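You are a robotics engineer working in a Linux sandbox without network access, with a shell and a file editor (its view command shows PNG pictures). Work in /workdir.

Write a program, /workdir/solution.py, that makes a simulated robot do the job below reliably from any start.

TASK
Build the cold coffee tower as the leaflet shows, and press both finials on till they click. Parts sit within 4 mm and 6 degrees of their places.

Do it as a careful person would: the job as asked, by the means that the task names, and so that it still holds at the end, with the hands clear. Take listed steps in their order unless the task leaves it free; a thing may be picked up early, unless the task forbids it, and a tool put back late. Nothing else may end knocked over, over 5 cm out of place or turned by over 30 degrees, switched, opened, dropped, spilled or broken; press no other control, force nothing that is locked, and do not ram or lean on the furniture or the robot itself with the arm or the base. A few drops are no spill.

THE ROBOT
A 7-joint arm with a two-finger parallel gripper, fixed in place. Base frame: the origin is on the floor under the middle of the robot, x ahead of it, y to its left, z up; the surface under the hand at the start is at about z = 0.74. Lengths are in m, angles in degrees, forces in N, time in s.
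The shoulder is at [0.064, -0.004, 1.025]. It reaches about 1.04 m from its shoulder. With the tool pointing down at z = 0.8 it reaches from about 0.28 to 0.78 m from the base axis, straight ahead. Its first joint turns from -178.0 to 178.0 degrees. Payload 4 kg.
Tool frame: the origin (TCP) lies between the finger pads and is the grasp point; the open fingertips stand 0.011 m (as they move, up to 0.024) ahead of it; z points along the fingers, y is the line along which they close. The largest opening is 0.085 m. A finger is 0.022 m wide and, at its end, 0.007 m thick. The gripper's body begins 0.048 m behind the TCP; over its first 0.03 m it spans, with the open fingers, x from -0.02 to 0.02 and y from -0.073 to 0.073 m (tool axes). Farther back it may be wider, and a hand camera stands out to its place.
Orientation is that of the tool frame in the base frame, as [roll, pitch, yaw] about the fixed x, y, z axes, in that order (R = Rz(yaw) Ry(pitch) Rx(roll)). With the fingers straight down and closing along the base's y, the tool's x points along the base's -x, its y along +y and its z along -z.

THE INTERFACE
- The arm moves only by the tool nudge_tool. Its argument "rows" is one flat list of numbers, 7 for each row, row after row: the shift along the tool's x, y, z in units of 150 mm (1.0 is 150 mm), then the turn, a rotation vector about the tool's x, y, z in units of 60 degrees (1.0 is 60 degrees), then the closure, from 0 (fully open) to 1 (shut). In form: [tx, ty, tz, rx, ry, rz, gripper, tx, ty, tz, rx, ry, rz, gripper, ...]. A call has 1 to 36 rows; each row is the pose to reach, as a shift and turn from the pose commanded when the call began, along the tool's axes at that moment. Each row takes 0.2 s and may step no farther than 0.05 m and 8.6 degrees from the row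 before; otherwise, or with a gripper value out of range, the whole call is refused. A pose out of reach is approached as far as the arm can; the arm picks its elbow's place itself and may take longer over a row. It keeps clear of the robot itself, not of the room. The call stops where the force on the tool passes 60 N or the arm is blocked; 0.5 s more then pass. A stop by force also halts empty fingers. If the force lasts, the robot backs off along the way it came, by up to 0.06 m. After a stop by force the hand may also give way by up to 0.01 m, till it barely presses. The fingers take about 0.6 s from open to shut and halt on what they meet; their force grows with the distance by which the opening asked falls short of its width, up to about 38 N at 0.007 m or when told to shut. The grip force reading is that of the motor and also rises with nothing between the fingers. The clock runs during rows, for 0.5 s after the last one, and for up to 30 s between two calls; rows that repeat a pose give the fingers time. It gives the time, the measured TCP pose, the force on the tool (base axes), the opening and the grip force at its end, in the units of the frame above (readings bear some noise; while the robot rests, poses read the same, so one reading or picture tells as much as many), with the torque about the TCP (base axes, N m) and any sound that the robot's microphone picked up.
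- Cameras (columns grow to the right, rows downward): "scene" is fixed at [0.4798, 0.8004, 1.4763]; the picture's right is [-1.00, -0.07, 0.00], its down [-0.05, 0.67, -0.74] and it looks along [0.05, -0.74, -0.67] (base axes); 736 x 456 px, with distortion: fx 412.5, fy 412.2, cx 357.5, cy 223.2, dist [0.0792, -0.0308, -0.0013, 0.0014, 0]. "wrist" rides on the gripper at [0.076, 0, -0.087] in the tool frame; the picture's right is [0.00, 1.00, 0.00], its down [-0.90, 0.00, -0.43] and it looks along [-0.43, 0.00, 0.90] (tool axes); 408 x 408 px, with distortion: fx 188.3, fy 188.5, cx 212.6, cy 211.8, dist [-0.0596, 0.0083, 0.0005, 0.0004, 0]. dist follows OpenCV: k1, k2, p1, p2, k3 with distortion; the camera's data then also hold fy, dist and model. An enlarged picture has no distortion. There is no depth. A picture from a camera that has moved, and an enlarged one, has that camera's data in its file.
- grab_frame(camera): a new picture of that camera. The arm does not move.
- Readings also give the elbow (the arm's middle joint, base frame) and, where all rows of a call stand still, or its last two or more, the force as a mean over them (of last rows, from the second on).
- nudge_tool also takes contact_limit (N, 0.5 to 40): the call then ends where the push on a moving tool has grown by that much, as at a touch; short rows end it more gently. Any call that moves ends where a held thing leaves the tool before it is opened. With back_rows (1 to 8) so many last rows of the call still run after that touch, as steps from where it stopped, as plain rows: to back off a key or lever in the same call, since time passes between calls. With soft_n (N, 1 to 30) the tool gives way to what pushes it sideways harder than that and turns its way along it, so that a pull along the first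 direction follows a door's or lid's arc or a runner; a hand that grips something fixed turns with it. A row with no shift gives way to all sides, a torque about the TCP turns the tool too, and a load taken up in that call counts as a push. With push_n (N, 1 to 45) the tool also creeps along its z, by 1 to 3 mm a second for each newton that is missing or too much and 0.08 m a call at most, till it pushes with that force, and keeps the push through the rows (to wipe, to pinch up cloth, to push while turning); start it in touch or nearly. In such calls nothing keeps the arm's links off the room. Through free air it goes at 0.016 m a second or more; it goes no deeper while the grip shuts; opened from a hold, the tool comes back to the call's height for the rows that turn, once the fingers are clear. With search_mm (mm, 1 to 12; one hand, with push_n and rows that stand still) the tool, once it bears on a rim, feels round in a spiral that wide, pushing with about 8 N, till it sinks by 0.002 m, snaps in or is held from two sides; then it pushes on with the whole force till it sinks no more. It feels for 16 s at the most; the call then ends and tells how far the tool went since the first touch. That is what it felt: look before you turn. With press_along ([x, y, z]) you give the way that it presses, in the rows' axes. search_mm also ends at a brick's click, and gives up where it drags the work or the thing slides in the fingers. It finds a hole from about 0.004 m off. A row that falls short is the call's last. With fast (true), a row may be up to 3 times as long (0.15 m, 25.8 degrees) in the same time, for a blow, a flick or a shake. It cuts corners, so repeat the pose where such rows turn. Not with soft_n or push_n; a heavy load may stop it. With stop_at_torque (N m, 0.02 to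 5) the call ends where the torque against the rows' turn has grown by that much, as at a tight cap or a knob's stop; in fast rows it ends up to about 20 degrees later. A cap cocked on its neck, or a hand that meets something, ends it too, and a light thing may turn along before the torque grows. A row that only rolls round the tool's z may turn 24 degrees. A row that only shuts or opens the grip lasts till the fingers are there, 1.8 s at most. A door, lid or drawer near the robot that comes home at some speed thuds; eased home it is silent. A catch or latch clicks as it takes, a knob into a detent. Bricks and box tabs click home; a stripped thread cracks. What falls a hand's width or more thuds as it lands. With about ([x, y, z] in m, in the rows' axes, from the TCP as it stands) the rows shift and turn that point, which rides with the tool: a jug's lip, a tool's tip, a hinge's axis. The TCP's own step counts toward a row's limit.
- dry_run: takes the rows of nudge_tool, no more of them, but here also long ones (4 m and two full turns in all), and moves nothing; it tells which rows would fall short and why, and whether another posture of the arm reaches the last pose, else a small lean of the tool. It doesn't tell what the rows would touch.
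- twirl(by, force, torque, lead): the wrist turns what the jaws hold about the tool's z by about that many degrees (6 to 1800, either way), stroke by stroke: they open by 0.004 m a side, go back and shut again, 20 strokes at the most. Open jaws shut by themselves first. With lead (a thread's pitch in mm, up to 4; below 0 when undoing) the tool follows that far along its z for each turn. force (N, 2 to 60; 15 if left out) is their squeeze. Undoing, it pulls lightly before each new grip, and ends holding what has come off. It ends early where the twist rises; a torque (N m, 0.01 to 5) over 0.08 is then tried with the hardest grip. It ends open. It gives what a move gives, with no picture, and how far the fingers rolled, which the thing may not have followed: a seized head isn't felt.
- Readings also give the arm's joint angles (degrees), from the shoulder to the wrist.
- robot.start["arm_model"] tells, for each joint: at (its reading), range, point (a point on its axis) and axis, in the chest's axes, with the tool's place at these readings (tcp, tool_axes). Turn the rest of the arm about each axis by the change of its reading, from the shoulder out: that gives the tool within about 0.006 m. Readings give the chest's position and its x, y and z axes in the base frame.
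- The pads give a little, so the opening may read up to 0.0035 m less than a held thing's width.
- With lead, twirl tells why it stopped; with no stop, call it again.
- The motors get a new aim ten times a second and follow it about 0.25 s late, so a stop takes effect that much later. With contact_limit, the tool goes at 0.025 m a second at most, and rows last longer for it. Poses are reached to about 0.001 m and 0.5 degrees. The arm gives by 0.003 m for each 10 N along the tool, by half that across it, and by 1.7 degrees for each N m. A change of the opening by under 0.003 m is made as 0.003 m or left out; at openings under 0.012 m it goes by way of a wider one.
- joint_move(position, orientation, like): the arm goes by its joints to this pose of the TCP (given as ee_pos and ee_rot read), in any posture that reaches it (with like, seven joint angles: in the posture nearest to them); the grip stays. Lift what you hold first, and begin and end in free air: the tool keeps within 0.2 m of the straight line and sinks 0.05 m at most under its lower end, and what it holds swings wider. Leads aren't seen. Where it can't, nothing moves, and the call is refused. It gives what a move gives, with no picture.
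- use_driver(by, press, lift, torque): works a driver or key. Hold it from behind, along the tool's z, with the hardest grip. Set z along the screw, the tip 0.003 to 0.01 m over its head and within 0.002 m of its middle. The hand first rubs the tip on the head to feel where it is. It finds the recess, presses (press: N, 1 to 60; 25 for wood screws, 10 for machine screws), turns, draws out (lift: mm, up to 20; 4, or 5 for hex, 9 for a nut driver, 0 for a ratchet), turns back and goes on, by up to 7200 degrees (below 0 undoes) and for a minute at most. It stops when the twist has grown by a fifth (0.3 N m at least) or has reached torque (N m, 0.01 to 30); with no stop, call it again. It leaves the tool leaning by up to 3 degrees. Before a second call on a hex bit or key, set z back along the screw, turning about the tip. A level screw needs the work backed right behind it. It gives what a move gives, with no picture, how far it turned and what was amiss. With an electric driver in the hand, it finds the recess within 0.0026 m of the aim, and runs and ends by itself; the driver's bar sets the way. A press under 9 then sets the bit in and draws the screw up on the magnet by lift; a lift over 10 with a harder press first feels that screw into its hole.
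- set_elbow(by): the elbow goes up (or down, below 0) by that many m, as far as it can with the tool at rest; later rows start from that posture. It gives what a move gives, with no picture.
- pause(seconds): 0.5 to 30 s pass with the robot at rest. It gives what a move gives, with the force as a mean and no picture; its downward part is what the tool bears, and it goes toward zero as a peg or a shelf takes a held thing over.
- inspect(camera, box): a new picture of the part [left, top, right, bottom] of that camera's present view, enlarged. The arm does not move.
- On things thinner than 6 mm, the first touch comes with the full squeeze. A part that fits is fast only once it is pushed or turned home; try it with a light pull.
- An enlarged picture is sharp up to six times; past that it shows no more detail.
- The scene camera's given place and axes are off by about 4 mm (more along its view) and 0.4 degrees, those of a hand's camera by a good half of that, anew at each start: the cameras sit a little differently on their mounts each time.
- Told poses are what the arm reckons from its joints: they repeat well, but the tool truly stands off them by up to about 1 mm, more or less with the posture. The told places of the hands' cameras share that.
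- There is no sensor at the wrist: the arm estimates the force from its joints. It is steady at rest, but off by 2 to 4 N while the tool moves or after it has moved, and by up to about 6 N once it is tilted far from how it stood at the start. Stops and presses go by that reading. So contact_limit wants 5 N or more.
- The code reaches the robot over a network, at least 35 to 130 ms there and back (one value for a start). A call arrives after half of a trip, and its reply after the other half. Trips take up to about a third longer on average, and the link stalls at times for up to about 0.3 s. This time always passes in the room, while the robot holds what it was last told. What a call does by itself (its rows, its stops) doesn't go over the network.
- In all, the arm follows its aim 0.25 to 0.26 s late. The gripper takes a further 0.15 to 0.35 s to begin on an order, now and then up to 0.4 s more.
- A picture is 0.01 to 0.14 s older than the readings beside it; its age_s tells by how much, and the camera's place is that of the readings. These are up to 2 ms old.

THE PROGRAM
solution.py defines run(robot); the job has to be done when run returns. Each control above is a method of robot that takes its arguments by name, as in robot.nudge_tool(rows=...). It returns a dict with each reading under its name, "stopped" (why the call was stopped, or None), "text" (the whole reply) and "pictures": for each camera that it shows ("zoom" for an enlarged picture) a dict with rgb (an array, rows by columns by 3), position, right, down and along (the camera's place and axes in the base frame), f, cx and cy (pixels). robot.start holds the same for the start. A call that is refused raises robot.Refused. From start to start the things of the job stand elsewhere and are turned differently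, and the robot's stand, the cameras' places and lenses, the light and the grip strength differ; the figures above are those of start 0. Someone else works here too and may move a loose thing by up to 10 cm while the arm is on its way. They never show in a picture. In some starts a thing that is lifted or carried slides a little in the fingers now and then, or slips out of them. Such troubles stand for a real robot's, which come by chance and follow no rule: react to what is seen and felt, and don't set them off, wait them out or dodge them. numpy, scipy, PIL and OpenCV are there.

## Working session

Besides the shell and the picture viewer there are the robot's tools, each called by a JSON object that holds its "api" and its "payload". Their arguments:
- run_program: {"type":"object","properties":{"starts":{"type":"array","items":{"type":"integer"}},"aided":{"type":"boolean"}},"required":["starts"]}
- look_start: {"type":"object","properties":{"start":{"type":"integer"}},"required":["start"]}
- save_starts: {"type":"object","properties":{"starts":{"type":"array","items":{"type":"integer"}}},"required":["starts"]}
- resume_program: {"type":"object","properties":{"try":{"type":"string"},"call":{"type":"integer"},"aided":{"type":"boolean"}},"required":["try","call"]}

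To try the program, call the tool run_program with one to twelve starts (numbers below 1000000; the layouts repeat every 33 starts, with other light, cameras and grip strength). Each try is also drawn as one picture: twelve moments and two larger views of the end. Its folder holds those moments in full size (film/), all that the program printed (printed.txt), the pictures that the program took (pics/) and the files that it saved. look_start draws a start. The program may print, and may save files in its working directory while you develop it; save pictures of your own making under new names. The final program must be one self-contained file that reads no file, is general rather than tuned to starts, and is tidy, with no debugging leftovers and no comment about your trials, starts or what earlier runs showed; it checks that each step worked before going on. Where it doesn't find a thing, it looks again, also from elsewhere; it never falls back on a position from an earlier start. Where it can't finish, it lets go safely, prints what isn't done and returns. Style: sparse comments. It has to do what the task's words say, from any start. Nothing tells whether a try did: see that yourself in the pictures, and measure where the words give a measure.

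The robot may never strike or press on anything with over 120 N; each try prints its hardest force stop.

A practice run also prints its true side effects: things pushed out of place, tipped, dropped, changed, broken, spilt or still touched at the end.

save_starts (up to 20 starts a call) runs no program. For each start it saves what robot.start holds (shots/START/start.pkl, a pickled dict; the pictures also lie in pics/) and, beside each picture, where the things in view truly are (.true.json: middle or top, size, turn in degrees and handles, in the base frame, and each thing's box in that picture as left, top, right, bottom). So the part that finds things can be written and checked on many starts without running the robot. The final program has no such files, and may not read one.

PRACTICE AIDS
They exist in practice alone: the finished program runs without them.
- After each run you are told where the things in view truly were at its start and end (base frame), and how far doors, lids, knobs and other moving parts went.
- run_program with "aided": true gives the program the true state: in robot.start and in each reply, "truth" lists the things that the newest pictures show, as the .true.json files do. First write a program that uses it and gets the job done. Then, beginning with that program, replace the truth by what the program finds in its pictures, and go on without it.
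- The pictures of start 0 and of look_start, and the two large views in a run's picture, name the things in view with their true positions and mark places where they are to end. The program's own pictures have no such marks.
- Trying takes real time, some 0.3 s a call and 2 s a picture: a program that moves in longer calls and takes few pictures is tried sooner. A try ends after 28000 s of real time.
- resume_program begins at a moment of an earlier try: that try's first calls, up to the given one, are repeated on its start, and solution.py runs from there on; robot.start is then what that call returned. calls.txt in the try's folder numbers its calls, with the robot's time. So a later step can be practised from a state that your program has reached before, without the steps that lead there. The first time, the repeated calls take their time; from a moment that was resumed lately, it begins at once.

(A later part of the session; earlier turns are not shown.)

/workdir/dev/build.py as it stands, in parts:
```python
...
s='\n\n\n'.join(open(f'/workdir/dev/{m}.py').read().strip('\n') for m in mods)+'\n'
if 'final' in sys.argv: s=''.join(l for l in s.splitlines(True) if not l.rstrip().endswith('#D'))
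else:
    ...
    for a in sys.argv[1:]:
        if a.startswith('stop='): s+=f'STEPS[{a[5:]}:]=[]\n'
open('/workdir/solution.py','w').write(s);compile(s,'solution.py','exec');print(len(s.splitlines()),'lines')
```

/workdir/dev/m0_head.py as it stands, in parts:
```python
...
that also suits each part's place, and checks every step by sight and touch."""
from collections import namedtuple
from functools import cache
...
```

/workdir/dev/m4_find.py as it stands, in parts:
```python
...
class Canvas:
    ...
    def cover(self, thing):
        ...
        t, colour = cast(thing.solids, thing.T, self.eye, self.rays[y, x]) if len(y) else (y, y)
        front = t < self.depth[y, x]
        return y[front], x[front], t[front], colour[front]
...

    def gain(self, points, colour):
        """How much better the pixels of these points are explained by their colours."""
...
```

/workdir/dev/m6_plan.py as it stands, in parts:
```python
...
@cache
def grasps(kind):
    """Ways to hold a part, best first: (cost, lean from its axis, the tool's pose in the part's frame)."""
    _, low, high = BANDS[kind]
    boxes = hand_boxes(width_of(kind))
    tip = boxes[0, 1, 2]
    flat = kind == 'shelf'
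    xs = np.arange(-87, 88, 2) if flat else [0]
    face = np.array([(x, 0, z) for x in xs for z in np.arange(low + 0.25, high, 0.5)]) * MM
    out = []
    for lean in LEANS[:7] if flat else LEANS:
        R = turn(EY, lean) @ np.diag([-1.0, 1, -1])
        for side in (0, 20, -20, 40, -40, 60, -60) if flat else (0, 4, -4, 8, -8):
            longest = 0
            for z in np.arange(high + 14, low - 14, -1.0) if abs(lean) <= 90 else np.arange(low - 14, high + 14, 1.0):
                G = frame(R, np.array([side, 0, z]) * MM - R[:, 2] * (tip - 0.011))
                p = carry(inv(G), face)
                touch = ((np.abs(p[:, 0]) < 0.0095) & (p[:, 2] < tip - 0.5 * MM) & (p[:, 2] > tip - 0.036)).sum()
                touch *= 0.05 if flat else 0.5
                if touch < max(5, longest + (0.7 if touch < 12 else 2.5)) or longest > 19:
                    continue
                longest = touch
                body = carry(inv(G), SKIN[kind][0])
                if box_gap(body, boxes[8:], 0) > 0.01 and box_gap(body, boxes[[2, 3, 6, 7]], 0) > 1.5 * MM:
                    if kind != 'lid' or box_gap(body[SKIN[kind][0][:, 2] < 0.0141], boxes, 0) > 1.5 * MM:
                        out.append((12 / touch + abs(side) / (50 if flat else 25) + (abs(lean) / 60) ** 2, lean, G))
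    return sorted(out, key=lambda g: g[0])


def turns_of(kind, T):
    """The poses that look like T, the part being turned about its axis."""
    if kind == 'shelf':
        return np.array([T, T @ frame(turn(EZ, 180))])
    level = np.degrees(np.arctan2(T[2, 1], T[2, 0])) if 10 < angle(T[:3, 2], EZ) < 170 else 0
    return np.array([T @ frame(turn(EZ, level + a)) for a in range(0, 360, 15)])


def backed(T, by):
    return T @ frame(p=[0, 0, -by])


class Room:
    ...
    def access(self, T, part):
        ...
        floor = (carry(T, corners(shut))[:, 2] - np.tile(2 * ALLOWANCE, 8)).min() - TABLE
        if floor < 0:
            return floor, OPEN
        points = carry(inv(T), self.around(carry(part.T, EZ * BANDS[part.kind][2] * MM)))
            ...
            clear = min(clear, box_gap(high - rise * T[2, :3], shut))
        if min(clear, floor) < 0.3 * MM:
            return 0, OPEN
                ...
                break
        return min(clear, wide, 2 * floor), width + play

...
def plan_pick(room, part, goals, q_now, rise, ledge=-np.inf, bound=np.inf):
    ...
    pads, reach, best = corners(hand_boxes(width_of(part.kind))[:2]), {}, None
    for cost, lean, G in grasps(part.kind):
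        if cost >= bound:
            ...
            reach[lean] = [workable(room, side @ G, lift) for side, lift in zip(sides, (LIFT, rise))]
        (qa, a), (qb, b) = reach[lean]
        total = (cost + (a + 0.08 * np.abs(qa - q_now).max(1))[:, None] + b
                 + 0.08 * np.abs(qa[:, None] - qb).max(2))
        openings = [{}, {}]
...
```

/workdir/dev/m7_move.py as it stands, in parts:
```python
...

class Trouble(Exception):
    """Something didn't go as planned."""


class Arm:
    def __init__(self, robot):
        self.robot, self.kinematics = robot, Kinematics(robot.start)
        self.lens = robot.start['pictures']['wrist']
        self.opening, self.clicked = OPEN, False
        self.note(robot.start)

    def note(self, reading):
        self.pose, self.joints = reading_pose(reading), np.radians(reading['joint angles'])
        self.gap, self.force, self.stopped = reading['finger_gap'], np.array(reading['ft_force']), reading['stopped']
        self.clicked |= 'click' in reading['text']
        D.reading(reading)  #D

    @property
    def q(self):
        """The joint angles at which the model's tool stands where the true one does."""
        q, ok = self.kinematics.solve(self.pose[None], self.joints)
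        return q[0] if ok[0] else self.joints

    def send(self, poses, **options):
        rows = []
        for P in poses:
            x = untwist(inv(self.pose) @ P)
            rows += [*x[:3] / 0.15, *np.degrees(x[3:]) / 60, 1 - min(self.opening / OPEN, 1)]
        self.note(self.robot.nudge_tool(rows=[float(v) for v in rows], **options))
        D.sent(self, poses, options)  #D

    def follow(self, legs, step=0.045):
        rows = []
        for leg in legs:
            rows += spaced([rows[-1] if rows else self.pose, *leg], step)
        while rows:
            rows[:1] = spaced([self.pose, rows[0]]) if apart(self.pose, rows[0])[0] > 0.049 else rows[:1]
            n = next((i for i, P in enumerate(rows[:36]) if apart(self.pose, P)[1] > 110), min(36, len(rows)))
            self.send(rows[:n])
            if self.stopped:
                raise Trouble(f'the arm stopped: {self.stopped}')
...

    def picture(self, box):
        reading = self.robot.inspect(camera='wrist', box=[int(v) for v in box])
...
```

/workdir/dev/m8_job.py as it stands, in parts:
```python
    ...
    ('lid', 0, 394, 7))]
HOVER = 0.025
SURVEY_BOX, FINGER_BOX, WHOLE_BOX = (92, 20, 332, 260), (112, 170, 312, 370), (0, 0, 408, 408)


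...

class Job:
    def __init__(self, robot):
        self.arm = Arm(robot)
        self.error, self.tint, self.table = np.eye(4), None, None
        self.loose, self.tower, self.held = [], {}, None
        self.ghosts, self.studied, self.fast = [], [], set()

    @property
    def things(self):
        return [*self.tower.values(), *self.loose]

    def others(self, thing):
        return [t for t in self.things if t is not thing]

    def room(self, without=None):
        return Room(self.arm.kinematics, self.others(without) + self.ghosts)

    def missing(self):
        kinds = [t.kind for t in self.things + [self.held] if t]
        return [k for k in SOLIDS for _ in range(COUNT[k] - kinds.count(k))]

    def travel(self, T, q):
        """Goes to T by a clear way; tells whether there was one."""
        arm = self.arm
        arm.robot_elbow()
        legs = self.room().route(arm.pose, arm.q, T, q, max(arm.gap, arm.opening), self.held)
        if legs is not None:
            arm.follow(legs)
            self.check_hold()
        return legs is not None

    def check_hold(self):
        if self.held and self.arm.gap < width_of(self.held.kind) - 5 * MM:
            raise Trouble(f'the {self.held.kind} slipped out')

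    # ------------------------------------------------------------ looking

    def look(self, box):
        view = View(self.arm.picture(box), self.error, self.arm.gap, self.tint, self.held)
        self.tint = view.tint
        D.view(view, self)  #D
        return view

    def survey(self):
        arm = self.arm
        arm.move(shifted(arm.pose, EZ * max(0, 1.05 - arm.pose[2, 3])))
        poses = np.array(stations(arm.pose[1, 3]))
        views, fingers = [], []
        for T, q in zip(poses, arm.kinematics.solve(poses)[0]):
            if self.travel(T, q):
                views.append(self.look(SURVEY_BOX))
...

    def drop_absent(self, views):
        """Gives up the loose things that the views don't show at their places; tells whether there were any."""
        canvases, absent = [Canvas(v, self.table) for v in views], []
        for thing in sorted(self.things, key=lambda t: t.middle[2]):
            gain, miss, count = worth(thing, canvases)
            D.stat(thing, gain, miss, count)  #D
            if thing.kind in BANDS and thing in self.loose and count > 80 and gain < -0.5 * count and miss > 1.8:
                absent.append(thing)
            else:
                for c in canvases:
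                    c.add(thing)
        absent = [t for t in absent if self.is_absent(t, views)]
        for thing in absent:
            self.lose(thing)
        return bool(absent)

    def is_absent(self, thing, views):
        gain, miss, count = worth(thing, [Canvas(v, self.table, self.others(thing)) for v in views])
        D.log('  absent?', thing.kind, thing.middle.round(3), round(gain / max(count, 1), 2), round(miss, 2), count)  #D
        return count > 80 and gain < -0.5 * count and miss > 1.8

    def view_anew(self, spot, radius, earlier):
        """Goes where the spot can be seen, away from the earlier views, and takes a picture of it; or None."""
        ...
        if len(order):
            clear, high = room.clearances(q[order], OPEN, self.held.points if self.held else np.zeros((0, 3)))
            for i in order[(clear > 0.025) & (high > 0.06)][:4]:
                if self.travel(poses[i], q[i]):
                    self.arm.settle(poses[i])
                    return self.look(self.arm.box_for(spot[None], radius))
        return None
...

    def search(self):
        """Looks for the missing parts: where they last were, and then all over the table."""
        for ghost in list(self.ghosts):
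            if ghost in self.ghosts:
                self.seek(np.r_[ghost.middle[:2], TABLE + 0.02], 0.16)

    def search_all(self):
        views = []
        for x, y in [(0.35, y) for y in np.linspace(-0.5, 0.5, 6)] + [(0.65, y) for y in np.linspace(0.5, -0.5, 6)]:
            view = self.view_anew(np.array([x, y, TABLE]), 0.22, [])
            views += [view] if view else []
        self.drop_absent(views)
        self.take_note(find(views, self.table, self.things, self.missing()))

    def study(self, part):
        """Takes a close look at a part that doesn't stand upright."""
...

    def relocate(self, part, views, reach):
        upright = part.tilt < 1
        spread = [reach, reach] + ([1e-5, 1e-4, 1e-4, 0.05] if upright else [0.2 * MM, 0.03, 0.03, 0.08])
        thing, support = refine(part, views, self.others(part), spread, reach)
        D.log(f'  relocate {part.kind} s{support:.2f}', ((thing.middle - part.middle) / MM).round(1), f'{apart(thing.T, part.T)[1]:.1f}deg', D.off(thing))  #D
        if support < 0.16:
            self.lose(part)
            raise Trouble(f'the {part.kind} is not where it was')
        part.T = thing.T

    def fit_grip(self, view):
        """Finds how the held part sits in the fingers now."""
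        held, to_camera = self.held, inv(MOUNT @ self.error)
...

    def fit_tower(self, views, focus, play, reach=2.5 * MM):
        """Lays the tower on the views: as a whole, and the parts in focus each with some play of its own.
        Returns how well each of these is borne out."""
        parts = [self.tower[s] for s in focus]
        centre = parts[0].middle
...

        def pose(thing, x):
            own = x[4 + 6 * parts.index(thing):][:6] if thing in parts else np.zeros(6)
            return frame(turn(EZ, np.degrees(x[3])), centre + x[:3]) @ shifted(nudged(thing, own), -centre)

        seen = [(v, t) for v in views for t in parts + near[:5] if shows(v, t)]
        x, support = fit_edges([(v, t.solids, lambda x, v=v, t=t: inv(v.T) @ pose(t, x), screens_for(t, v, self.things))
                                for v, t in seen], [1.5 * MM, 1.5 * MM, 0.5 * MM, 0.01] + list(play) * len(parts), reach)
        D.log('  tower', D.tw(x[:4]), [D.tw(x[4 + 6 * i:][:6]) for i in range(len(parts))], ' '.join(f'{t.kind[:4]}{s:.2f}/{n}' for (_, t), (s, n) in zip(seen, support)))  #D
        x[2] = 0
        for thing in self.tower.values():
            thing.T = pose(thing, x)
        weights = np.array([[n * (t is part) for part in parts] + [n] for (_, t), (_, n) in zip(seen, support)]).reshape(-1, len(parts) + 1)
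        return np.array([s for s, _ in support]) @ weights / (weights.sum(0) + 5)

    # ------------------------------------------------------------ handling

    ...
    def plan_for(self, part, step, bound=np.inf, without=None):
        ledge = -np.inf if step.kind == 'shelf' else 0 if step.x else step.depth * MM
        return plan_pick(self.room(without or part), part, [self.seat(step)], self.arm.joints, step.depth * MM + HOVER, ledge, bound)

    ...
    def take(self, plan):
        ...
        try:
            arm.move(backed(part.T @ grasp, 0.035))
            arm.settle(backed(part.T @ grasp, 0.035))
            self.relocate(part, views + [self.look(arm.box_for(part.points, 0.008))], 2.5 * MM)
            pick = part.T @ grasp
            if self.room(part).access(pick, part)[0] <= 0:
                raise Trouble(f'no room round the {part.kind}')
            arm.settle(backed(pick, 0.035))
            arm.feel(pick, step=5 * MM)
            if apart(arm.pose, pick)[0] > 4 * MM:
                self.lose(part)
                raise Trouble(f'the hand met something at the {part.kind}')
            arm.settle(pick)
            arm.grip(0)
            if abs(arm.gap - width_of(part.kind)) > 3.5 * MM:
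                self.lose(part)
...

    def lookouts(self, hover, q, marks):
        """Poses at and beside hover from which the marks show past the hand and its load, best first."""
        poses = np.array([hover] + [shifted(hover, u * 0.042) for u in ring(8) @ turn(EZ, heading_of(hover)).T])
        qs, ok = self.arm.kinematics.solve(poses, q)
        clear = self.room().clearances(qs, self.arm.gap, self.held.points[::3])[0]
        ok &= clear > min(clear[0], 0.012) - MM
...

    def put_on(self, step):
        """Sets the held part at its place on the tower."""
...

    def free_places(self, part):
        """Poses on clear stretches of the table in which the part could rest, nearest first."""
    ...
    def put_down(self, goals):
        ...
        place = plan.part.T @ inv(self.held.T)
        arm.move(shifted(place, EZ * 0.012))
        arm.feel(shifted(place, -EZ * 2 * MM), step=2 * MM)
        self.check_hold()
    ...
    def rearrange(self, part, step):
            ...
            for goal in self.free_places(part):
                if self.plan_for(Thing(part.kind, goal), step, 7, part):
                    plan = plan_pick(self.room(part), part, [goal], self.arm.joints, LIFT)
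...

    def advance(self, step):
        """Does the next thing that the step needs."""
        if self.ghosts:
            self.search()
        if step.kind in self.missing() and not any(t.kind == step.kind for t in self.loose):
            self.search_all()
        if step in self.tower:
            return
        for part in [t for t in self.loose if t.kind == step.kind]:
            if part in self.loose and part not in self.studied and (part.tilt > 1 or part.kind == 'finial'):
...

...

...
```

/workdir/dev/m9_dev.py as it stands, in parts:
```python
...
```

```bash
cd /workdir/dev; export OMP_NUM_THREADS=1 OPENBLAS_NUM_THREADS=1; python3 - <<'E'
from ed import *
sub('m0_head','from collections import namedtuple','from collections import Counter, namedtuple')
sub('m4_find','front = t < self.depth[y, x]','front = t <= self.depth[y, x]')
cut('m6_plan','@cache\ndef grasps','def turns_of','''@cache
def grasps(kind):
    """Ways to hold a part, best first: (cost, lean from its axis, the tool's pose in the part's frame,
    the outermost points that touch a pad)."""
    width, low, high = BANDS[kind]
    boxes = hand_boxes(width * MM)
    tip = boxes[0, 1, 2]
    flat = kind == 'shelf'
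    xs = np.arange(-87, 88, 2) if flat else [0]
    face = np.array([(x, 0, z) for x in xs for z in np.arange(low + 0.25, high, 0.5)]) * MM
    sides = np.arange(-60, 61, 20) if flat else np.arange(-8, 9, 2 if width < 30 else 4)
    out = []
    for lean in LEANS[:7] if flat else LEANS:
        R = turn(EY, lean) @ np.diag([-1.0, 1, -1])
        for side in sides:
            longest = 0
            for z in np.arange(high + 14, low - 14, -1.0) if abs(lean) <= 90 else np.arange(low - 14, high + 14, 1.0):
                G = frame(R, np.array([side, 0, z]) * MM - R[:, 2] * (tip - 0.011))
                p = carry(inv(G), face)
                p = p[(np.abs(p[:, 0]) < 0.0095) & (p[:, 2] < tip - 0.5 * MM) & (p[:, 2] > tip - 0.036)]
                touch = len(p) * (0.05 if flat else 0.5)
                if touch < max(5, longest + (0.7 if touch < 12 else 2.5 if touch < 20 else 5)) or longest > 29:
                    continue
                longest = touch
                body = carry(inv(G), SKIN[kind][0])
                if box_gap(body, boxes[8:], 0) > 0.01 and box_gap(body, boxes[[2, 3, 6, 7]], 0) > 1.5 * MM:
                    if kind != 'lid' or box_gap(body[SKIN[kind][0][:, 2] < 0.0141], boxes, 0) > 1.5 * MM:
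                        ends = p[np.r_[p.argmin(0)[::2], p.argmax(0)[::2]]] - EZ * tip
                        out.append((8 / touch + abs(side) / (50 if flat else 25) + (abs(lean) / 60) ** 2, lean, G, ends))
    return sorted(out, key=lambda g: g[0])


def leeway(ends, tools):
    """For each tool pose, how far the part could slide down between the pads before it left them."""
    down = unit(-tools[:, 2, [0, 2]] + 1e-6)
    sideways = (0.011 - np.sign(down[:, :1]) * ends[:, 0]) / np.abs(down[:, :1])
    return np.minimum(sideways, -ends[:, 2] / np.maximum(down[:, 1:], 1e-3)).max(1)


''')
sub('m6_plan','for cost, lean, G in grasps(part.kind):','for cost, lean, G, ends in grasps(part.kind):')
sub('m6_plan','''        (qa, a), (qb, b) = reach[lean]
''','''        (qa, a), (qb, b) = reach[lean]
        a, b = (c + weight / (1 + leeway(ends, side @ G) / MM) for c, side, weight in zip((a, b), sides, (9, 3)))
''')
sub('m6_plan','return min(clear, wide, 2 * floor), width + play','return min(clear, wide, floor if floor < 1.2 * MM else floor + 4 * MM), width + play')
sub('m6_plan',"        if floor < 0:\n","        if floor < 0.3 * MM:\n")
sub('m6_plan',"if min(clear, floor) < 0.3 * MM:","if clear < 0.3 * MM:")
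cut('m7_move','class Trouble','    def picture','''class Trouble(Exception):
    """Something didn't go as planned."""


class Stuck(Exception):
    """The job can't be finished."""


class Arm:
    """`pose` is the tool's pose as measured; `aim` is the one commanded, from which rows are reckoned."""

    def __init__(self, robot):
        self.robot, self.kinematics = robot, Kinematics(robot.start)
        self.lens = robot.start['pictures']['wrist']
        self.opening, self.clicked = OPEN, False
        self.note(robot.start)

    def note(self, reading):
        self.pose = self.aim = reading_pose(reading)
        self.joints = np.radians(reading['joint angles'])
        self.gap, self.stopped = reading['finger_gap'], reading['stopped']
        self.clicked |= any(sound in reading['text'].partition('heard:')[2] for sound in ('snap', 'click'))
        self.force = np.array(reading['ft_force']); D.reading(reading)  #D

    @property
    def q(self):
        """The joint angles at which the model's tool stands where the true one does."""
        q, ok = self.kinematics.solve(self.pose[None], self.joints)
        return q[0] if ok[0] else self.joints

    def is_off(self, P, distance, degrees):
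        return np.greater(apart(self.pose, P), (distance, degrees)).any()

    def send(self, poses, **options):
        rows = []
        for P in poses:
            x = untwist(inv(self.aim) @ P)
            rows += [*x[:3] / 0.15, *np.degrees(x[3:]) / 60, 1 - min(self.opening / OPEN, 1)]
        try:
            self.note(self.robot.nudge_tool(rows=[float(v) for v in rows], **options))
        except self.robot.Refused as refusal:
            raise Trouble(f'a move was refused: {refusal}') from None
        if options and not self.stopped:
            self.aim = poses[-1]
        elif not self.stopped and not self.is_off(poses[-1], 1.3 * MM, 0.7):
            self.aim = poses[-1] @ twist(0.4 * untwist(inv(poses[-1]) @ self.pose))
        D.sent(self, poses, options)  #D

    def follow(self, legs, step=0.045):
        rows = []
        for leg in legs:
            rows += spaced([rows[-1] if rows else self.aim, *leg], step)
        while rows:
            n = next((i for i, P in enumerate(rows[:36]) if apart(self.aim, P)[1] > 110), min(36, len(rows)))
            self.send(rows[:n])
            if not self.stopped and self.is_off(rows[n - 1], 4.5 * MM, 1.3):
                self.raise_elbow()
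                self.send(spaced([self.aim, rows[n - 1]])[:15])
            if self.stopped or self.is_off(rows[n - 1], 4.5 * MM, 1.3):
                raise Trouble(self.stopped or 'the arm fell short')
            rows = rows[n:]

    def raise_elbow(self):
        if abs(np.sin(self.joints[1]) * np.sin(self.joints[2])) > 0.25:
            self.note(self.robot.set_elbow(by=0.15))
            D.log('  elbow', np.degrees(self.joints).round(), quiet=True)  #D

    def move(self, *poses, step=0.045):
        self.follow([[P] for P in poses], step)

    def feel(self, P, limit=8, step=3 * MM):
        """Goes slowly to P, or until something is touched."""
        self.send(spaced([self.aim, P], max(step, apart(self.aim, P)[0] / 30))[:36], contact_limit=limit)

    def grip(self, opening):
        self.opening = opening
        self.send([self.aim])

''')
cut('m8_job','class Job:','    # ------------------------------------------------------------ looking','''class Job:
    """`ghosts` are parts at the places where they were last known; `fast` are the finials that have clicked."""

    def __init__(self, robot):
        self.arm = Arm(robot)
        self.error, self.tint, self.table = np.eye(4), None, None
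        self.loose, self.tower, self.held = [], {}, None
        self.ghosts, self.studied, self.fast = [], [], set()
        self.tower_in_doubt = False

    @property
    def things(self):
        return [*self.tower.values(), *self.loose]

    @property
    def load(self):
        return self.held.points[::3] if self.held else np.zeros((0, 3))

    def others(self, thing):
        return [t for t in self.things if t is not thing]

    def room(self, without=None):
        return Room(self.arm.kinematics, self.others(without) + self.ghosts)

    def missing(self):
        kinds = [t.kind for t in self.things + [self.held] if t]
        return [k for k in SOLIDS for _ in range(COUNT[k] - kinds.count(k))]

    def undone(self):
        return [s for s in STEPS if s not in self.tower or (s.kind == 'finial' and s not in self.fast)]

    def travel(self, T, q):
        """Goes to T by a clear way; tells whether there was one."""
        arm = self.arm
        arm.raise_elbow()
        legs = self.room().route(arm.pose, arm.q, T, q, max(arm.gap, arm.opening), self.held)
        if legs is not None:
            arm.follow(legs)
            self.check_hold()
        return legs is not None

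    def has_slipped_out(self):
        return self.held and (self.arm.gap < width_of(self.held.kind) - 5 * MM or 'left the tool' in (self.arm.stopped or ''))

    def check_hold(self):
        if self.has_slipped_out():
            raise Trouble(f'the {self.held.kind} slipped out')

''')
cut('m8_job','    def drop_absent','    def view_anew','''    def drop_absent(self, views):
        """Gives up the loose parts in whose places the views show bare table; tells whether there were any."""
        canvases, absent = [Canvas(v, self.table, self.things) for v in views], False
        for part in [t for t in self.loose if t.kind in BANDS]:
            bare = np.concatenate([c.bareness(part) for c in canvases])
            if len(bare) > 80 and bare.mean() > 2:
                D.log('  absent', part.kind, part.middle.round(3), bare.mean().round(2), len(bare))  #D
                self.lose(part)
                absent = True
        return absent

    def presence(self, thing, views):
        """How well the views bear the thing out, by its edges and its colours; None if they hardly show it."""
        gain, _, count = worth(thing, [Canvas(v, self.table, self.others(thing)) for v in views])
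        support = refine(thing, views, self.things, [MM, MM, 0.3 * MM, 0.005, 0.005, 0.01], 2 * MM)[1]
        D.log(f'  presence {thing.kind} s{support:.2f} g{gain / max(count, 1):.1f} n{count:.0f}', D.off(thing), quiet=support + 0.06 * gain / max(count, 1) > 0.25)  #D
        return support + 0.06 * gain / count if count > 150 else None

''')
sub('m4_find','    def gain(self, points','''    def bareness(self, thing):
        """For each pixel of the thing, how much better the table's colour fits than its own."""
        y, x, _, colour = self.cover(thing)
        return self.ll[y, x, GREEN] - self.ll[y, x, colour]

    def gain(self, points''')
sub('m8_job',"self.held.points if self.held else np.zeros((0, 3)))","self.load)")
sub('m8_job',"                    self.arm.settle(poses[i])\n","")
cut('m8_job','    def search(self)','    def study','''    def search(self):
        """Looks for the missing parts: where they last were, and then all over the table."""
        for ghost in list(self.ghosts):
            if ghost in self.ghosts:
                self.seek(np.r_[ghost.middle[:2], TABLE + 0.02], 0.16)
        if any(k in BANDS or k == 'base' for k in self.missing()):
            D.log(' search all', self.missing())  #D
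            ys = np.linspace(0.5, -0.5, 6) * np.sign(self.arm.pose[1, 3] + 1e-9)
            spots = [(0.36, y, TABLE) for y in ys] + [(0.66, y, TABLE) for y in ys[::-1]]
            views = [v for spot in spots if (v := self.view_anew(np.array(spot), 0.22, []))]
            self.drop_absent(views)
            self.take_note(find(views, self.table, self.things, self.missing()))
        self.ghosts = []

''')
cut('m8_job','    def relocate','    def fit_grip','''    def relocate(self, part, views, reach):
        """Corrects the part's pose by the views, the last of which has to bear it out."""
        spread = [reach, reach] + ([1e-5, 1e-4, 1e-4, 0.05] if part.tilt < 1 else [0.2 * MM, 0.03, 0.03, 0.08])
        thing, support = refine(part, views, self.others(part), spread, reach)
        D.log(f'  relocate {part.kind} s{support:.2f}', ((thing.middle - part.middle) / MM).round(1), f'{apart(thing.T, part.T)[1]:.1f}deg', D.off(thing))  #D
        part.T = thing.T
        presence = self.presence(part, views[-1:])
        if presence is not None and presence < PRESENT + (0.1 if part.kind == 'shelf' else 0):
            self.lose(part)
            raise Trouble(f'the {part.kind} is not where it was')

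''')
sub('m8_job',"HOVER = 0.025\n","HOVER = 0.025\nPRESENT = 0.17\n")
sub('m8_job',"ledge = -np.inf if step.kind == 'shelf' else 0 if step.x else step.depth * MM","ledge = {'shelf': -np.inf, 'finial': 2 * MM}.get(step.kind, 0 if step.x else step.depth * MM)")
cut('m8_job',"            arm.move(backed(part.T @ grasp, 0.035))","            if abs(arm.gap - width_of",'''            arm.move(backed(part.T @ grasp, 0.035))
            self.relocate(part, views + [self.look(arm.box_for(part.points, 0.008))], 2.5 * MM)
            pick = part.T @ grasp
            if self.room(part).access(pick, part)[0] <= 0:
                raise Trouble(f'no room round the {part.kind}')
            arm.move(backed(pick, 0.033))
            arm.feel(pick, step=5 * MM)
            if arm.is_off(pick, 4 * MM, 3):
                self.lose(part)
                raise Trouble(f'the hand met something at the {part.kind}')
            arm.grip(0)
            D.log('  gap', arm.gap, D.tw(inv(pick) @ arm.pose), quiet=True)  #D
''')
cut('m8_job',"        self.check_hold()\n\n    def lookouts","    def lookouts",'''        self.check_hold()
        self.draw_in()

    def draw_in(self):
        """Brings a part that was lifted near the table's edge farther over the table while it is still low."""
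        arm, room = self.arm, self.room()
        inside = ndimage.distance_transform_edt(self.table) * CELL

        def margin(shift):
            cell = (carry(arm.pose, self.held.middle)[:2] + shift[:2] - CORNER) / CELL
            return min(0.15, inside[tuple(np.clip(cell, 0, np.subtract(CELLS, 1)).astype(int))])

        shifts = [u * d for d in (0.05, 0.08, 0.11) for u in ring(12) if margin(u * d) > margin(0 * u) + 0.035]
        for shift in sorted(shifts, key=lambda s: -margin(s)):
            q, ok = arm.kinematics.solve(np.array([shifted(arm.pose, shift * t) for t in np.linspace(0, 1, 9)]), arm.joints)
            clear = room.clearances(q, arm.gap, self.load)[0]
            if ok.all() and clear.min() > min(clear[0] - MM, 0.015):
                D.log('  draw in', shift.round(2), margin(0 * shift).round(2))  #D
                arm.move(shifted(arm.pose, shift), step=0.025)
                return self.check_hold()

''')
sub('m8_job',"ring(8) @ turn(EZ, heading_of(hover)).T])","ring(8) @ swing(EX, hover[:3, 1] * [1, 1, 0]).T])")
sub('m8_job',"self.arm.gap, self.held.points[::3])[0]","self.arm.gap, self.load)[0]")
cut('m8_job',"    def put_on(self","    def free_places",'''    def sight(self, step):
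        """Brings the held part over its place and measures both; returns the plan and the part's goal."""
        arm, rise = self.arm, step.depth * MM + HOVER
        entry = self.seat(step)[:3, 3] + EZ * step.depth * MM
        marks = np.vstack([self.tower[s].points for s in supports(step)])
        marks = marks[(marks[:, 2] > entry[2] - 0.025)
                      & (np.linalg.norm(marks - entry, axis=1) < (0.09 if step.kind == 'shelf' else 0.04))]
        for plan in plan_place(self.room(), self.held, [self.seat(step)], arm.joints, rise)[:4]:
            if any(self.travel(T, q) for T, q in self.lookouts(shifted(plan.pose, EZ * rise), plan.q, marks)[:2]):
                break
        else:
            raise Trouble(f'no way to set the {step.kind} in its place')
        D.log(f' put c{plan.cost:.1f}', 'q', np.degrees(plan.q).round())  #D
        spin = inv(self.seat(step)) @ plan.part.T
        view = self.look(arm.box_for(np.vstack([marks, carry(arm.pose, self.held.points)]), 0.012))
        self.fit_grip(view)
        if self.fit_tower([view], supports(step), 0.4 * MM) < 0.18:
            self.tower_in_doubt = True
            raise Trouble('the tower is not as it was')
        return plan, self.seat(step) @ spin

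    def put_on(self, step):
        """Sets the held part at its place on the tower, trying a little to each side if it doesn't go in."""
        arm, depth = self.arm, step.depth * MM
        arm.clicked = False
        for offset in np.array([0 * EX, 0 * EX, EX, -EX, EY, -EY]) * 1.8 * MM:
            plan, goal = self.sight(step)
            goal = shifted(goal, swing(EY, plan.pose[:3, 1] * [1, 1, 0]) @ offset)
            place = goal @ inv(self.held.T)
            if self.room().access(place, Thing(step.kind, goal))[0] <= 0:
                continue
            hover = shifted(place, EZ * (depth + HOVER))
            arm.move(hover, shifted(place, EZ * (depth + 6 * MM)), step=0.025)
            for limit in (8, 13):
                if arm.pose[2, 3] > place[2, 3] + (8 if step.kind == 'finial' else 2.5) * MM:
                    arm.feel(shifted(place, -EZ * 2 * MM), limit)
                    self.check_hold()
                    D.log('  inserted', ((arm.pose[:3, 3] - place[:3, 3]) / MM).round(1), arm.force, arm.stopped and 'touch')  #D
            if arm.pose[2, 3] <= place[2, 3] + (8 if step.kind == 'finial' else 2.5) * MM:
                self.tower[step] = Thing(step.kind, goal)
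                if step.kind == 'finial':
                    if not (SKIP_PRESS and step.x < 0): self.press_held(step, place)  #D
                    if 0:  #D
                     self.press_held(step, place)
                return self.let_go(plan.opening)
            arm.move(hover, step=0.01)
        raise Trouble(f'the {step.kind} does not go home')

    def press_held(self, step, place):
        arm = self.arm
        arm.feel(shifted(place, -EZ * 0.011), 35, 1.5 * MM)
        D.log('  pressed', ((arm.pose[:3, 3] - place[:3, 3]) / MM).round(1), arm.force, arm.clicked)  #D
        arm.send([arm.pose] * 2)
        if arm.clicked:
            self.fast.add(step)

    def press_top(self, step):
        """Presses a finial that sits on its pin with the shut fingertips."""
        arm, finial = self.arm, self.tower[step]
        room, tip = self.room(finial), hand_boxes(0)[0, 1, 2]
        poses = np.array([backed(frame(turn(EZ, heading) @ turn(EY, 180 + lean), carry(finial.T, EZ * 0.031)), tip)
                          for heading in range(0, 360, 30) for lean in (0, 15, -15, 30, -30)])
        q, cost = workable(room, poses, HOVER)
        cost += 8 * (1 + poses[:, 2, 2]) + 0.1 * np.abs(q - arm.joints).max(1)
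        cost[room.clearances(q, 0)[0] < 8 * MM] = np.inf
        arm.opening, arm.clicked = 0, False
        for i in np.argsort(cost)[:min(5, np.isfinite(cost).sum())]:
            hover = shifted(poses[i], EZ * HOVER)
            if self.travel(hover, arm.kinematics.solve(hover[None], q[i])[0][0]):
                arm.move(shifted(poses[i], EZ * 0.012))
                arm.feel(shifted(poses[i], -EZ * 0.012), 36, 2 * MM)
                D.log('  pressed top', ((arm.pose[:3, 3] - poses[i][:3, 3]) / MM).round(1), arm.force, arm.clicked, f'lean {angle(poses[i][:3, 2], -EZ):.0f}')  #D
                if arm.clicked:
                    self.fast.add(step)
                arm.move(hover, step=0.012)
                self.tower_in_doubt |= not self.confirm(step)
                return
        raise Trouble('no way to press the finial')

    def let_go(self, opening):
        arm = self.arm
        self.held = None
        arm.grip(opening)
        start = arm.pose
        arm.move(backed(start, 0.03), step=0.012)
        arm.move(self.stand_off(start, arm.q)[0][0], step=0.03)

    def confirm(self, step, view=None):
        """Whether the step's part sits in its place, by the view given or else by two new ones."""
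        part, views = self.tower[step], []
        for view in [view] * bool(view) + [None] * 2:
            view = view or self.view_anew(part.middle, np.ptp(BOUNDS[part.kind], axis=0).max() / 2 + 0.025, views)
            if view:
                views.append(view)
                self.fit_tower([view], [step], 0.7 * MM)
                if (self.presence(part, [view]) or 0) > PRESENT:
                    return True
        return False

    def check_tower(self):
        """Looks the tower over: finds it again if it has been moved, strikes off the parts that have
        left it, and counts in a lost part that has fallen into its place."""
        base, views = self.tower[STEPS[0]], []
        half = (max(t.points[:, 2].max() for t in self.tower.values()) - TABLE) / 2
        for _ in range(2):
            view = self.view_anew(base.T[:3, 3] + EZ * half, 0.2, views)
            views += [view] if view else []
        if (self.presence(base, views) or 1) < 0.3:
            for moved in find(views, self.table, self.loose, ['base']):
                shift = min(turns_of('shelf', rested(moved, []).T), key=lambda T: apart(T, base.T)[1]) @ inv(base.T)
                D.log('  base moved', D.tw(inv(base.T) @ shift @ base.T))  #D
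                for part in self.tower.values():
                    part.T = shift @ part.T
        self.fit_tower(views, STEPS[:1], 1e-5)
        for step in list(self.tower)[1:]:
            if (self.presence(self.tower[step], views) or 1) < 0.05 and not self.confirm(step):
                self.ghosts.append(self.tower.pop(step))
                self.fast.discard(step)
        for step in self.undone()[:1]:
            if step.kind in self.missing() and step not in self.tower:
                self.tower[step] = Thing(step.kind, self.seat(step))
                if self.confirm(step):
                    self.ghosts = [g for g in self.ghosts if g.kind != step.kind]
                else:
                    del self.tower[step]
        self.tower_in_doubt = False

''')
cut('m8_job',"    def fit_tower","        parts = [self.tower",'''    def fit_tower(self, views, focus, play):
        """Lays the tower on the views: as a whole, and the parts in focus each with some play of its own.
        Returns how well it is borne out."""
''')
cut('m8_job',"        def pose(thing, x):\n            own","    # ------------------------------------------------------------ handling",'''        def pose(thing, x):
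            own = x[4 + 2 * parts.index(thing):][:2] if thing in parts else (0, 0)
            return frame(turn(EZ, np.degrees(x[3])), centre + x[:3]) @ shifted(thing.T, np.r_[own, 0] - centre)

        seen = [(v, t) for v in views for t in parts + near[:5] if shows(v, t)]
        x, support = fit_edges([(v, t.solids, lambda x, v=v, t=t: inv(v.T) @ pose(t, x), screens_for(t, v, self.things))
                                for v, t in seen], [1.5 * MM, 1.5 * MM, 0.5 * MM, 0.01] + [play] * 2 * len(parts), 2.5 * MM)
        D.log('  tower', D.tw(x[:4]), (x[4:] / MM).round(1), ' '.join(f'{t.kind[:4]}{s:.2f}/{n}' for (_, t), (s, n) in zip(seen, support)))  #D
        overall = sum(s * n for s, n in support) / (1 + sum(n for _, n in support))
        x[2] = 0
        for thing in self.tower.values() if overall > 0.15 else ():
            thing.T = pose(thing, x)
        return overall

''')
sub('m8_job',"self.plan_for(Thing(part.kind, goal), step, 7, part)","self.plan_for(Thing(part.kind, goal), step, 8, part)")
cut('m8_job',"    def advance(self",None,'''    def advance(self, step):
        """Does the next thing that the step needs."""
        if step in self.tower:
            return self.press_top(step)
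        parts = [t for t in self.loose if t.kind == step.kind]
        if not parts:
            self.search()
            if step not in self.tower and not any(t.kind == step.kind for t in self.loose):
                raise Stuck(f'the {step.kind} is not to be found')
            return
        unclear = [p for p in parts if p not in self.studied and (p.tilt > 1 or p.kind == 'finial')]
        if unclear:
            return self.study(unclear[0])
        plan = None
        for part in parts:
            if not self.room(part).buried(part):
                plan = self.plan_for(part, step, plan.cost if plan else np.inf) or plan
        if plan is None:
            return self.rearrange(min(parts, key=lambda p: len(self.room(p).buried(p))), step)
        self.take(plan)
        self.put_on(step)
        if not self.confirm(step, self.look(self.arm.box_for(self.tower[step].points, 0.025))):
            self.ghosts.append(self.tower.pop(step))
            self.fast.discard(step)
            self.tower_in_doubt = True
            raise Trouble(f'the {step.kind} is not in its place')

    def empty_hand(self):
        arm = self.arm
        if self.has_slipped_out():
            ghost = Thing(self.held.kind, arm.pose @ self.held.T)
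            self.ghosts.append(Thing(ghost.kind, shifted(ghost.T, EZ * (TABLE - ghost.points[:, 2].min()))))
            self.tower_in_doubt |= np.linalg.norm((ghost.middle - self.tower[STEPS[0]].middle)[:2]) < 0.17
            self.held = None
            arm.grip(0.04)
        elif self.held:
            self.put_down(list(self.free_places(Thing(self.held.kind, arm.pose @ self.held.T))))

    def build(self):
        if self.table is None:  #D
         self.survey()
        self.search()
        tries, checked = Counter(), False
        while self.undone() or not checked:
            step = (self.undone() or STEPS[:1])[0]
            D.step(self, step, tries[step])  #D
            tries[step] += 1
            if tries[step] > (3 if step in self.tower else 0) + 18 * (step not in self.tower):
                raise Stuck(f'the {step.kind} failed too often')
            try:
                self.empty_hand()
                checked = bool(self.tower) and not self.undone()
                if self.tower_in_doubt or checked:
                    self.check_tower()
                elif self.ghosts:
                    self.search()
                else:
                    self.advance(step)
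            except Trouble as trouble:
                print(f'{step.kind}: {trouble}')
                D.log('TROUBLE', trouble)  #D

    def stand_clear(self):
        """Sets down what is still held and takes the open hand well away from everything."""
        arm = self.arm
        try:
            self.empty_hand()
        except Trouble:
            for _ in range(6):
                arm.feel(shifted(arm.aim, -EZ * 0.09))
                if arm.stopped:
                    break
            self.let_go(arm.gap + 0.012)
        arm.opening = max(arm.opening, 0.03)
        room, poses = self.room(), np.array(stations(1))
        q, cost = room.postures(poses)
        cost += np.linalg.norm(poses[:, :3, 3] - arm.pose[:3, 3], axis=1)
        cost[room.tree.query(poses[:, :3, 3])[0] < 0.18] = np.inf
        if room.clearances(arm.q[None], OPEN)[0][0] < 0.03:
            any(self.travel(poses[i], q[i]) for i in np.argsort(cost)[:np.isfinite(cost).sum()])


def run(robot):
    return D.run(robot)  #D
    job = Job(robot)
    try:
        job.build()
    except (Stuck, Trouble) as reason:
        print(f'Stopped: {reason}.')
    try:
        job.stand_clear()
    except Trouble as trouble:
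        print(f'The hand may not be clear: {trouble}.')
    left = [f'{s.kind} (not clicked)' if s in job.tower else s.kind for s in job.undone()]
    print('Not done: ' + ', '.join(left) if left else 'The tower is built and both finials have clicked.')
''')
sub('m8_job',"if tries[step] > (3 if step in self.tower else 0) + 18 * (step not in self.tower):","if tries[step] > 20:")
sub('m8_job',"        arm.move(shifted(place, EZ * 0.012))\n","        arm.move(shifted(place, EZ * 0.012), step=0.02)\n")
sub('m9_dev',"    def step(job,step):\n","    def step(job,step,n):\n        if n: return\n")
sub('m9_dev',"            job.run()\n","""            try: job.build()
            except (Stuck,Trouble) as e: D.log('STUCK',e);print('STUCK',e)
            job.stand_clear()
""")
sub('m9_dev',"D.log('END',len(job.tower),","D.log('END',len(job.tower),len(job.fast),")
sub('m9_dev',"STATE=None","STATE=None\nSKIP_PRESS=False")
sub('m9_dev',"        if extra:\n","        extra=[l for l in extra if not l.startswith(('joints allow','mean force'))]\n        if extra:\n")
sub('build',"if 'final' in sys.argv: s=''.join(l for l in s.splitlines(True) if not l.rstrip().endswith('#D'))","if 'final' in sys.argv: s=re.sub(r'(?m)^((?:    )*) (?=self)',r'\\1',''.join(l for l in s.splitlines(True) if not l.rstrip().endswith('#D')))")
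sub('build',"        if a.startswith('stop=')","        if a.isupper(): s+=f'{a}=True\\n'\n        if a.startswith('stop=')")
cut('t_plan',"STEPS=[","for n in map",'')
s=open('t_plan.py').read().replace("'m6_plan'))","'m6_plan','m7_move','m8_job'))").replace("depth in STEPS:","depth in STEPS[1:]:").replace("plan_move(","plan_pick(").replace("0 if 'post' in kind or kind=='finial'","0 if 'post' in kind else .002 if kind=='finial'")
s=s.replace("p=best.part;room=Room(K,F)","p=best.part;G=inv(p.T)@best.pose;pp=plan_place(Room(K,[f for f in F if f is not p]),Thing(kind,inv(G)),[goal],best.q,depth*MM+.025)[0];ends=min(grasps(kind),key=lambda g:abs((inv(g[2])@G)[:3,3]*[1,0,1]).sum()+abs(abs(g[1])-angle(G[:3,2],-EZ))+abs(G[2,0]-g[2][2,0]))[3];lw=leeway(ends,best.pose[None])[0]\n            best=type('B',(),dict(cost=best.cost,pick=best.pose,q_pick=best.q,open_pick=best.opening,grasp=G,place=pp.pose,q_place=pp.q));room=Room(K,F)").replace("best.cost>4.2","best.cost>5.5 or lw<.006").replace(" l{lean:.0f}'"," l{lean:.0f} w{lw*1e3:.0f}'")
open('t_plan.py','w').write(s)
E
cd ..; python3 dev/build.py SKIP_PRESS; V=1 python3 dev/t_plan.py 0; time bash dev/all.sh dev/t_plan.py 2>&1 | sort -n | cut -c1-230
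```

```text
1942 lines
0 30s carafe c0.8 l-0 w33 0.8s; medium post c0.7 l-0 w33 1.3s; medium post c0.7 l12 w33 0.5s; shelf c2.4 l0 w10 0.5s; funnel c1.7 l24 w15 1.0s; short post c1.0 l0 w33 5.3s; short post c0.9 l0 w33 1.3s; shelf c2.3 l0 w10 0.4s; beaker c0.8 l12 w33 0.7s; basket c2.9 l-0 w9 1.4s; disc c3.7 l-0 w7 1.4s; long post c0.7 l-0 w33 1.3s; long post c0.7 l-0 w33 0.5s; shelf c2.4 l0 w10 0.4s; finial c4.0 l45 w23 2.5s; finial c4.0 l-45 w23 1.3s; valve c1.7 l-0 w15 6.3s; flask c0.7 l-0 w33 1.0s; lid c2.4 l24 w10 2.2s
0 30s 
1 38s 
2 24s 
3 23s 
4 20s finial c5.8 l90 w19
5 21s finial c5.6 l-78 w20
6 27s finial c6.7 l-78 w20
7 19s finial c7.8 l90 w19
8 23s NO short post [0.56 0.3 ] t90 []; finial c6.7 l-90 w19
9 21s 
10 22s 
11 22s 
12 20s NO short post [0.76 0.17] t89 []; finial c5.8 l90 w19
13 22s finial c5.7 l-90 w19
14 20s 
15 36s short post c5.8 l-78 w20; finial c6.0 l-90 w19
16 27s 
17 18s 
18 20s 
19 23s finial c5.9 l90 w19
20 28s finial c5.6 l-78 w20
21 26s shelf c3.6 l-24 w6; finial c6.6 l-90 w19
22 22s finial c6.0 l90 w19
23 19s finial c6.0 l90 w19
24 18s 
25 19s 
26 19s 
27 21s NO beaker [ 0.73 -0.31] t90 []; finial c7.3 l90 w19
28 21s 
29 22s 
30 22s finial c5.9 l-78 w19
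31 24s 
32 22s 
real	6m25.839s
user	12m18.556s
sys	0m20.027s
```

```bash
cd /workdir; ls; ls runs | tail; wc -l dev/m*.py solution.py
```

```text
dev
pics
runs
shots
solution.py
start0
012_start29
012_start30
012_start31
012_start32
013_start0
014_start0
015_start0
015_start1
015_start2
015_start8
    76 dev/m0_head.py
   130 dev/m1_solids.py
    74 dev/m2_parts.py
   112 dev/m3_fit.py
    43 dev/m4_colour.py
   319 dev/m4_find.py
    82 dev/m5_arm.py
   307 dev/m6_plan.py
    97 dev/m7_move.py
   634 dev/m8_job.py
    61 dev/m9_dev.py
  1942 solution.py
  3877 total
```

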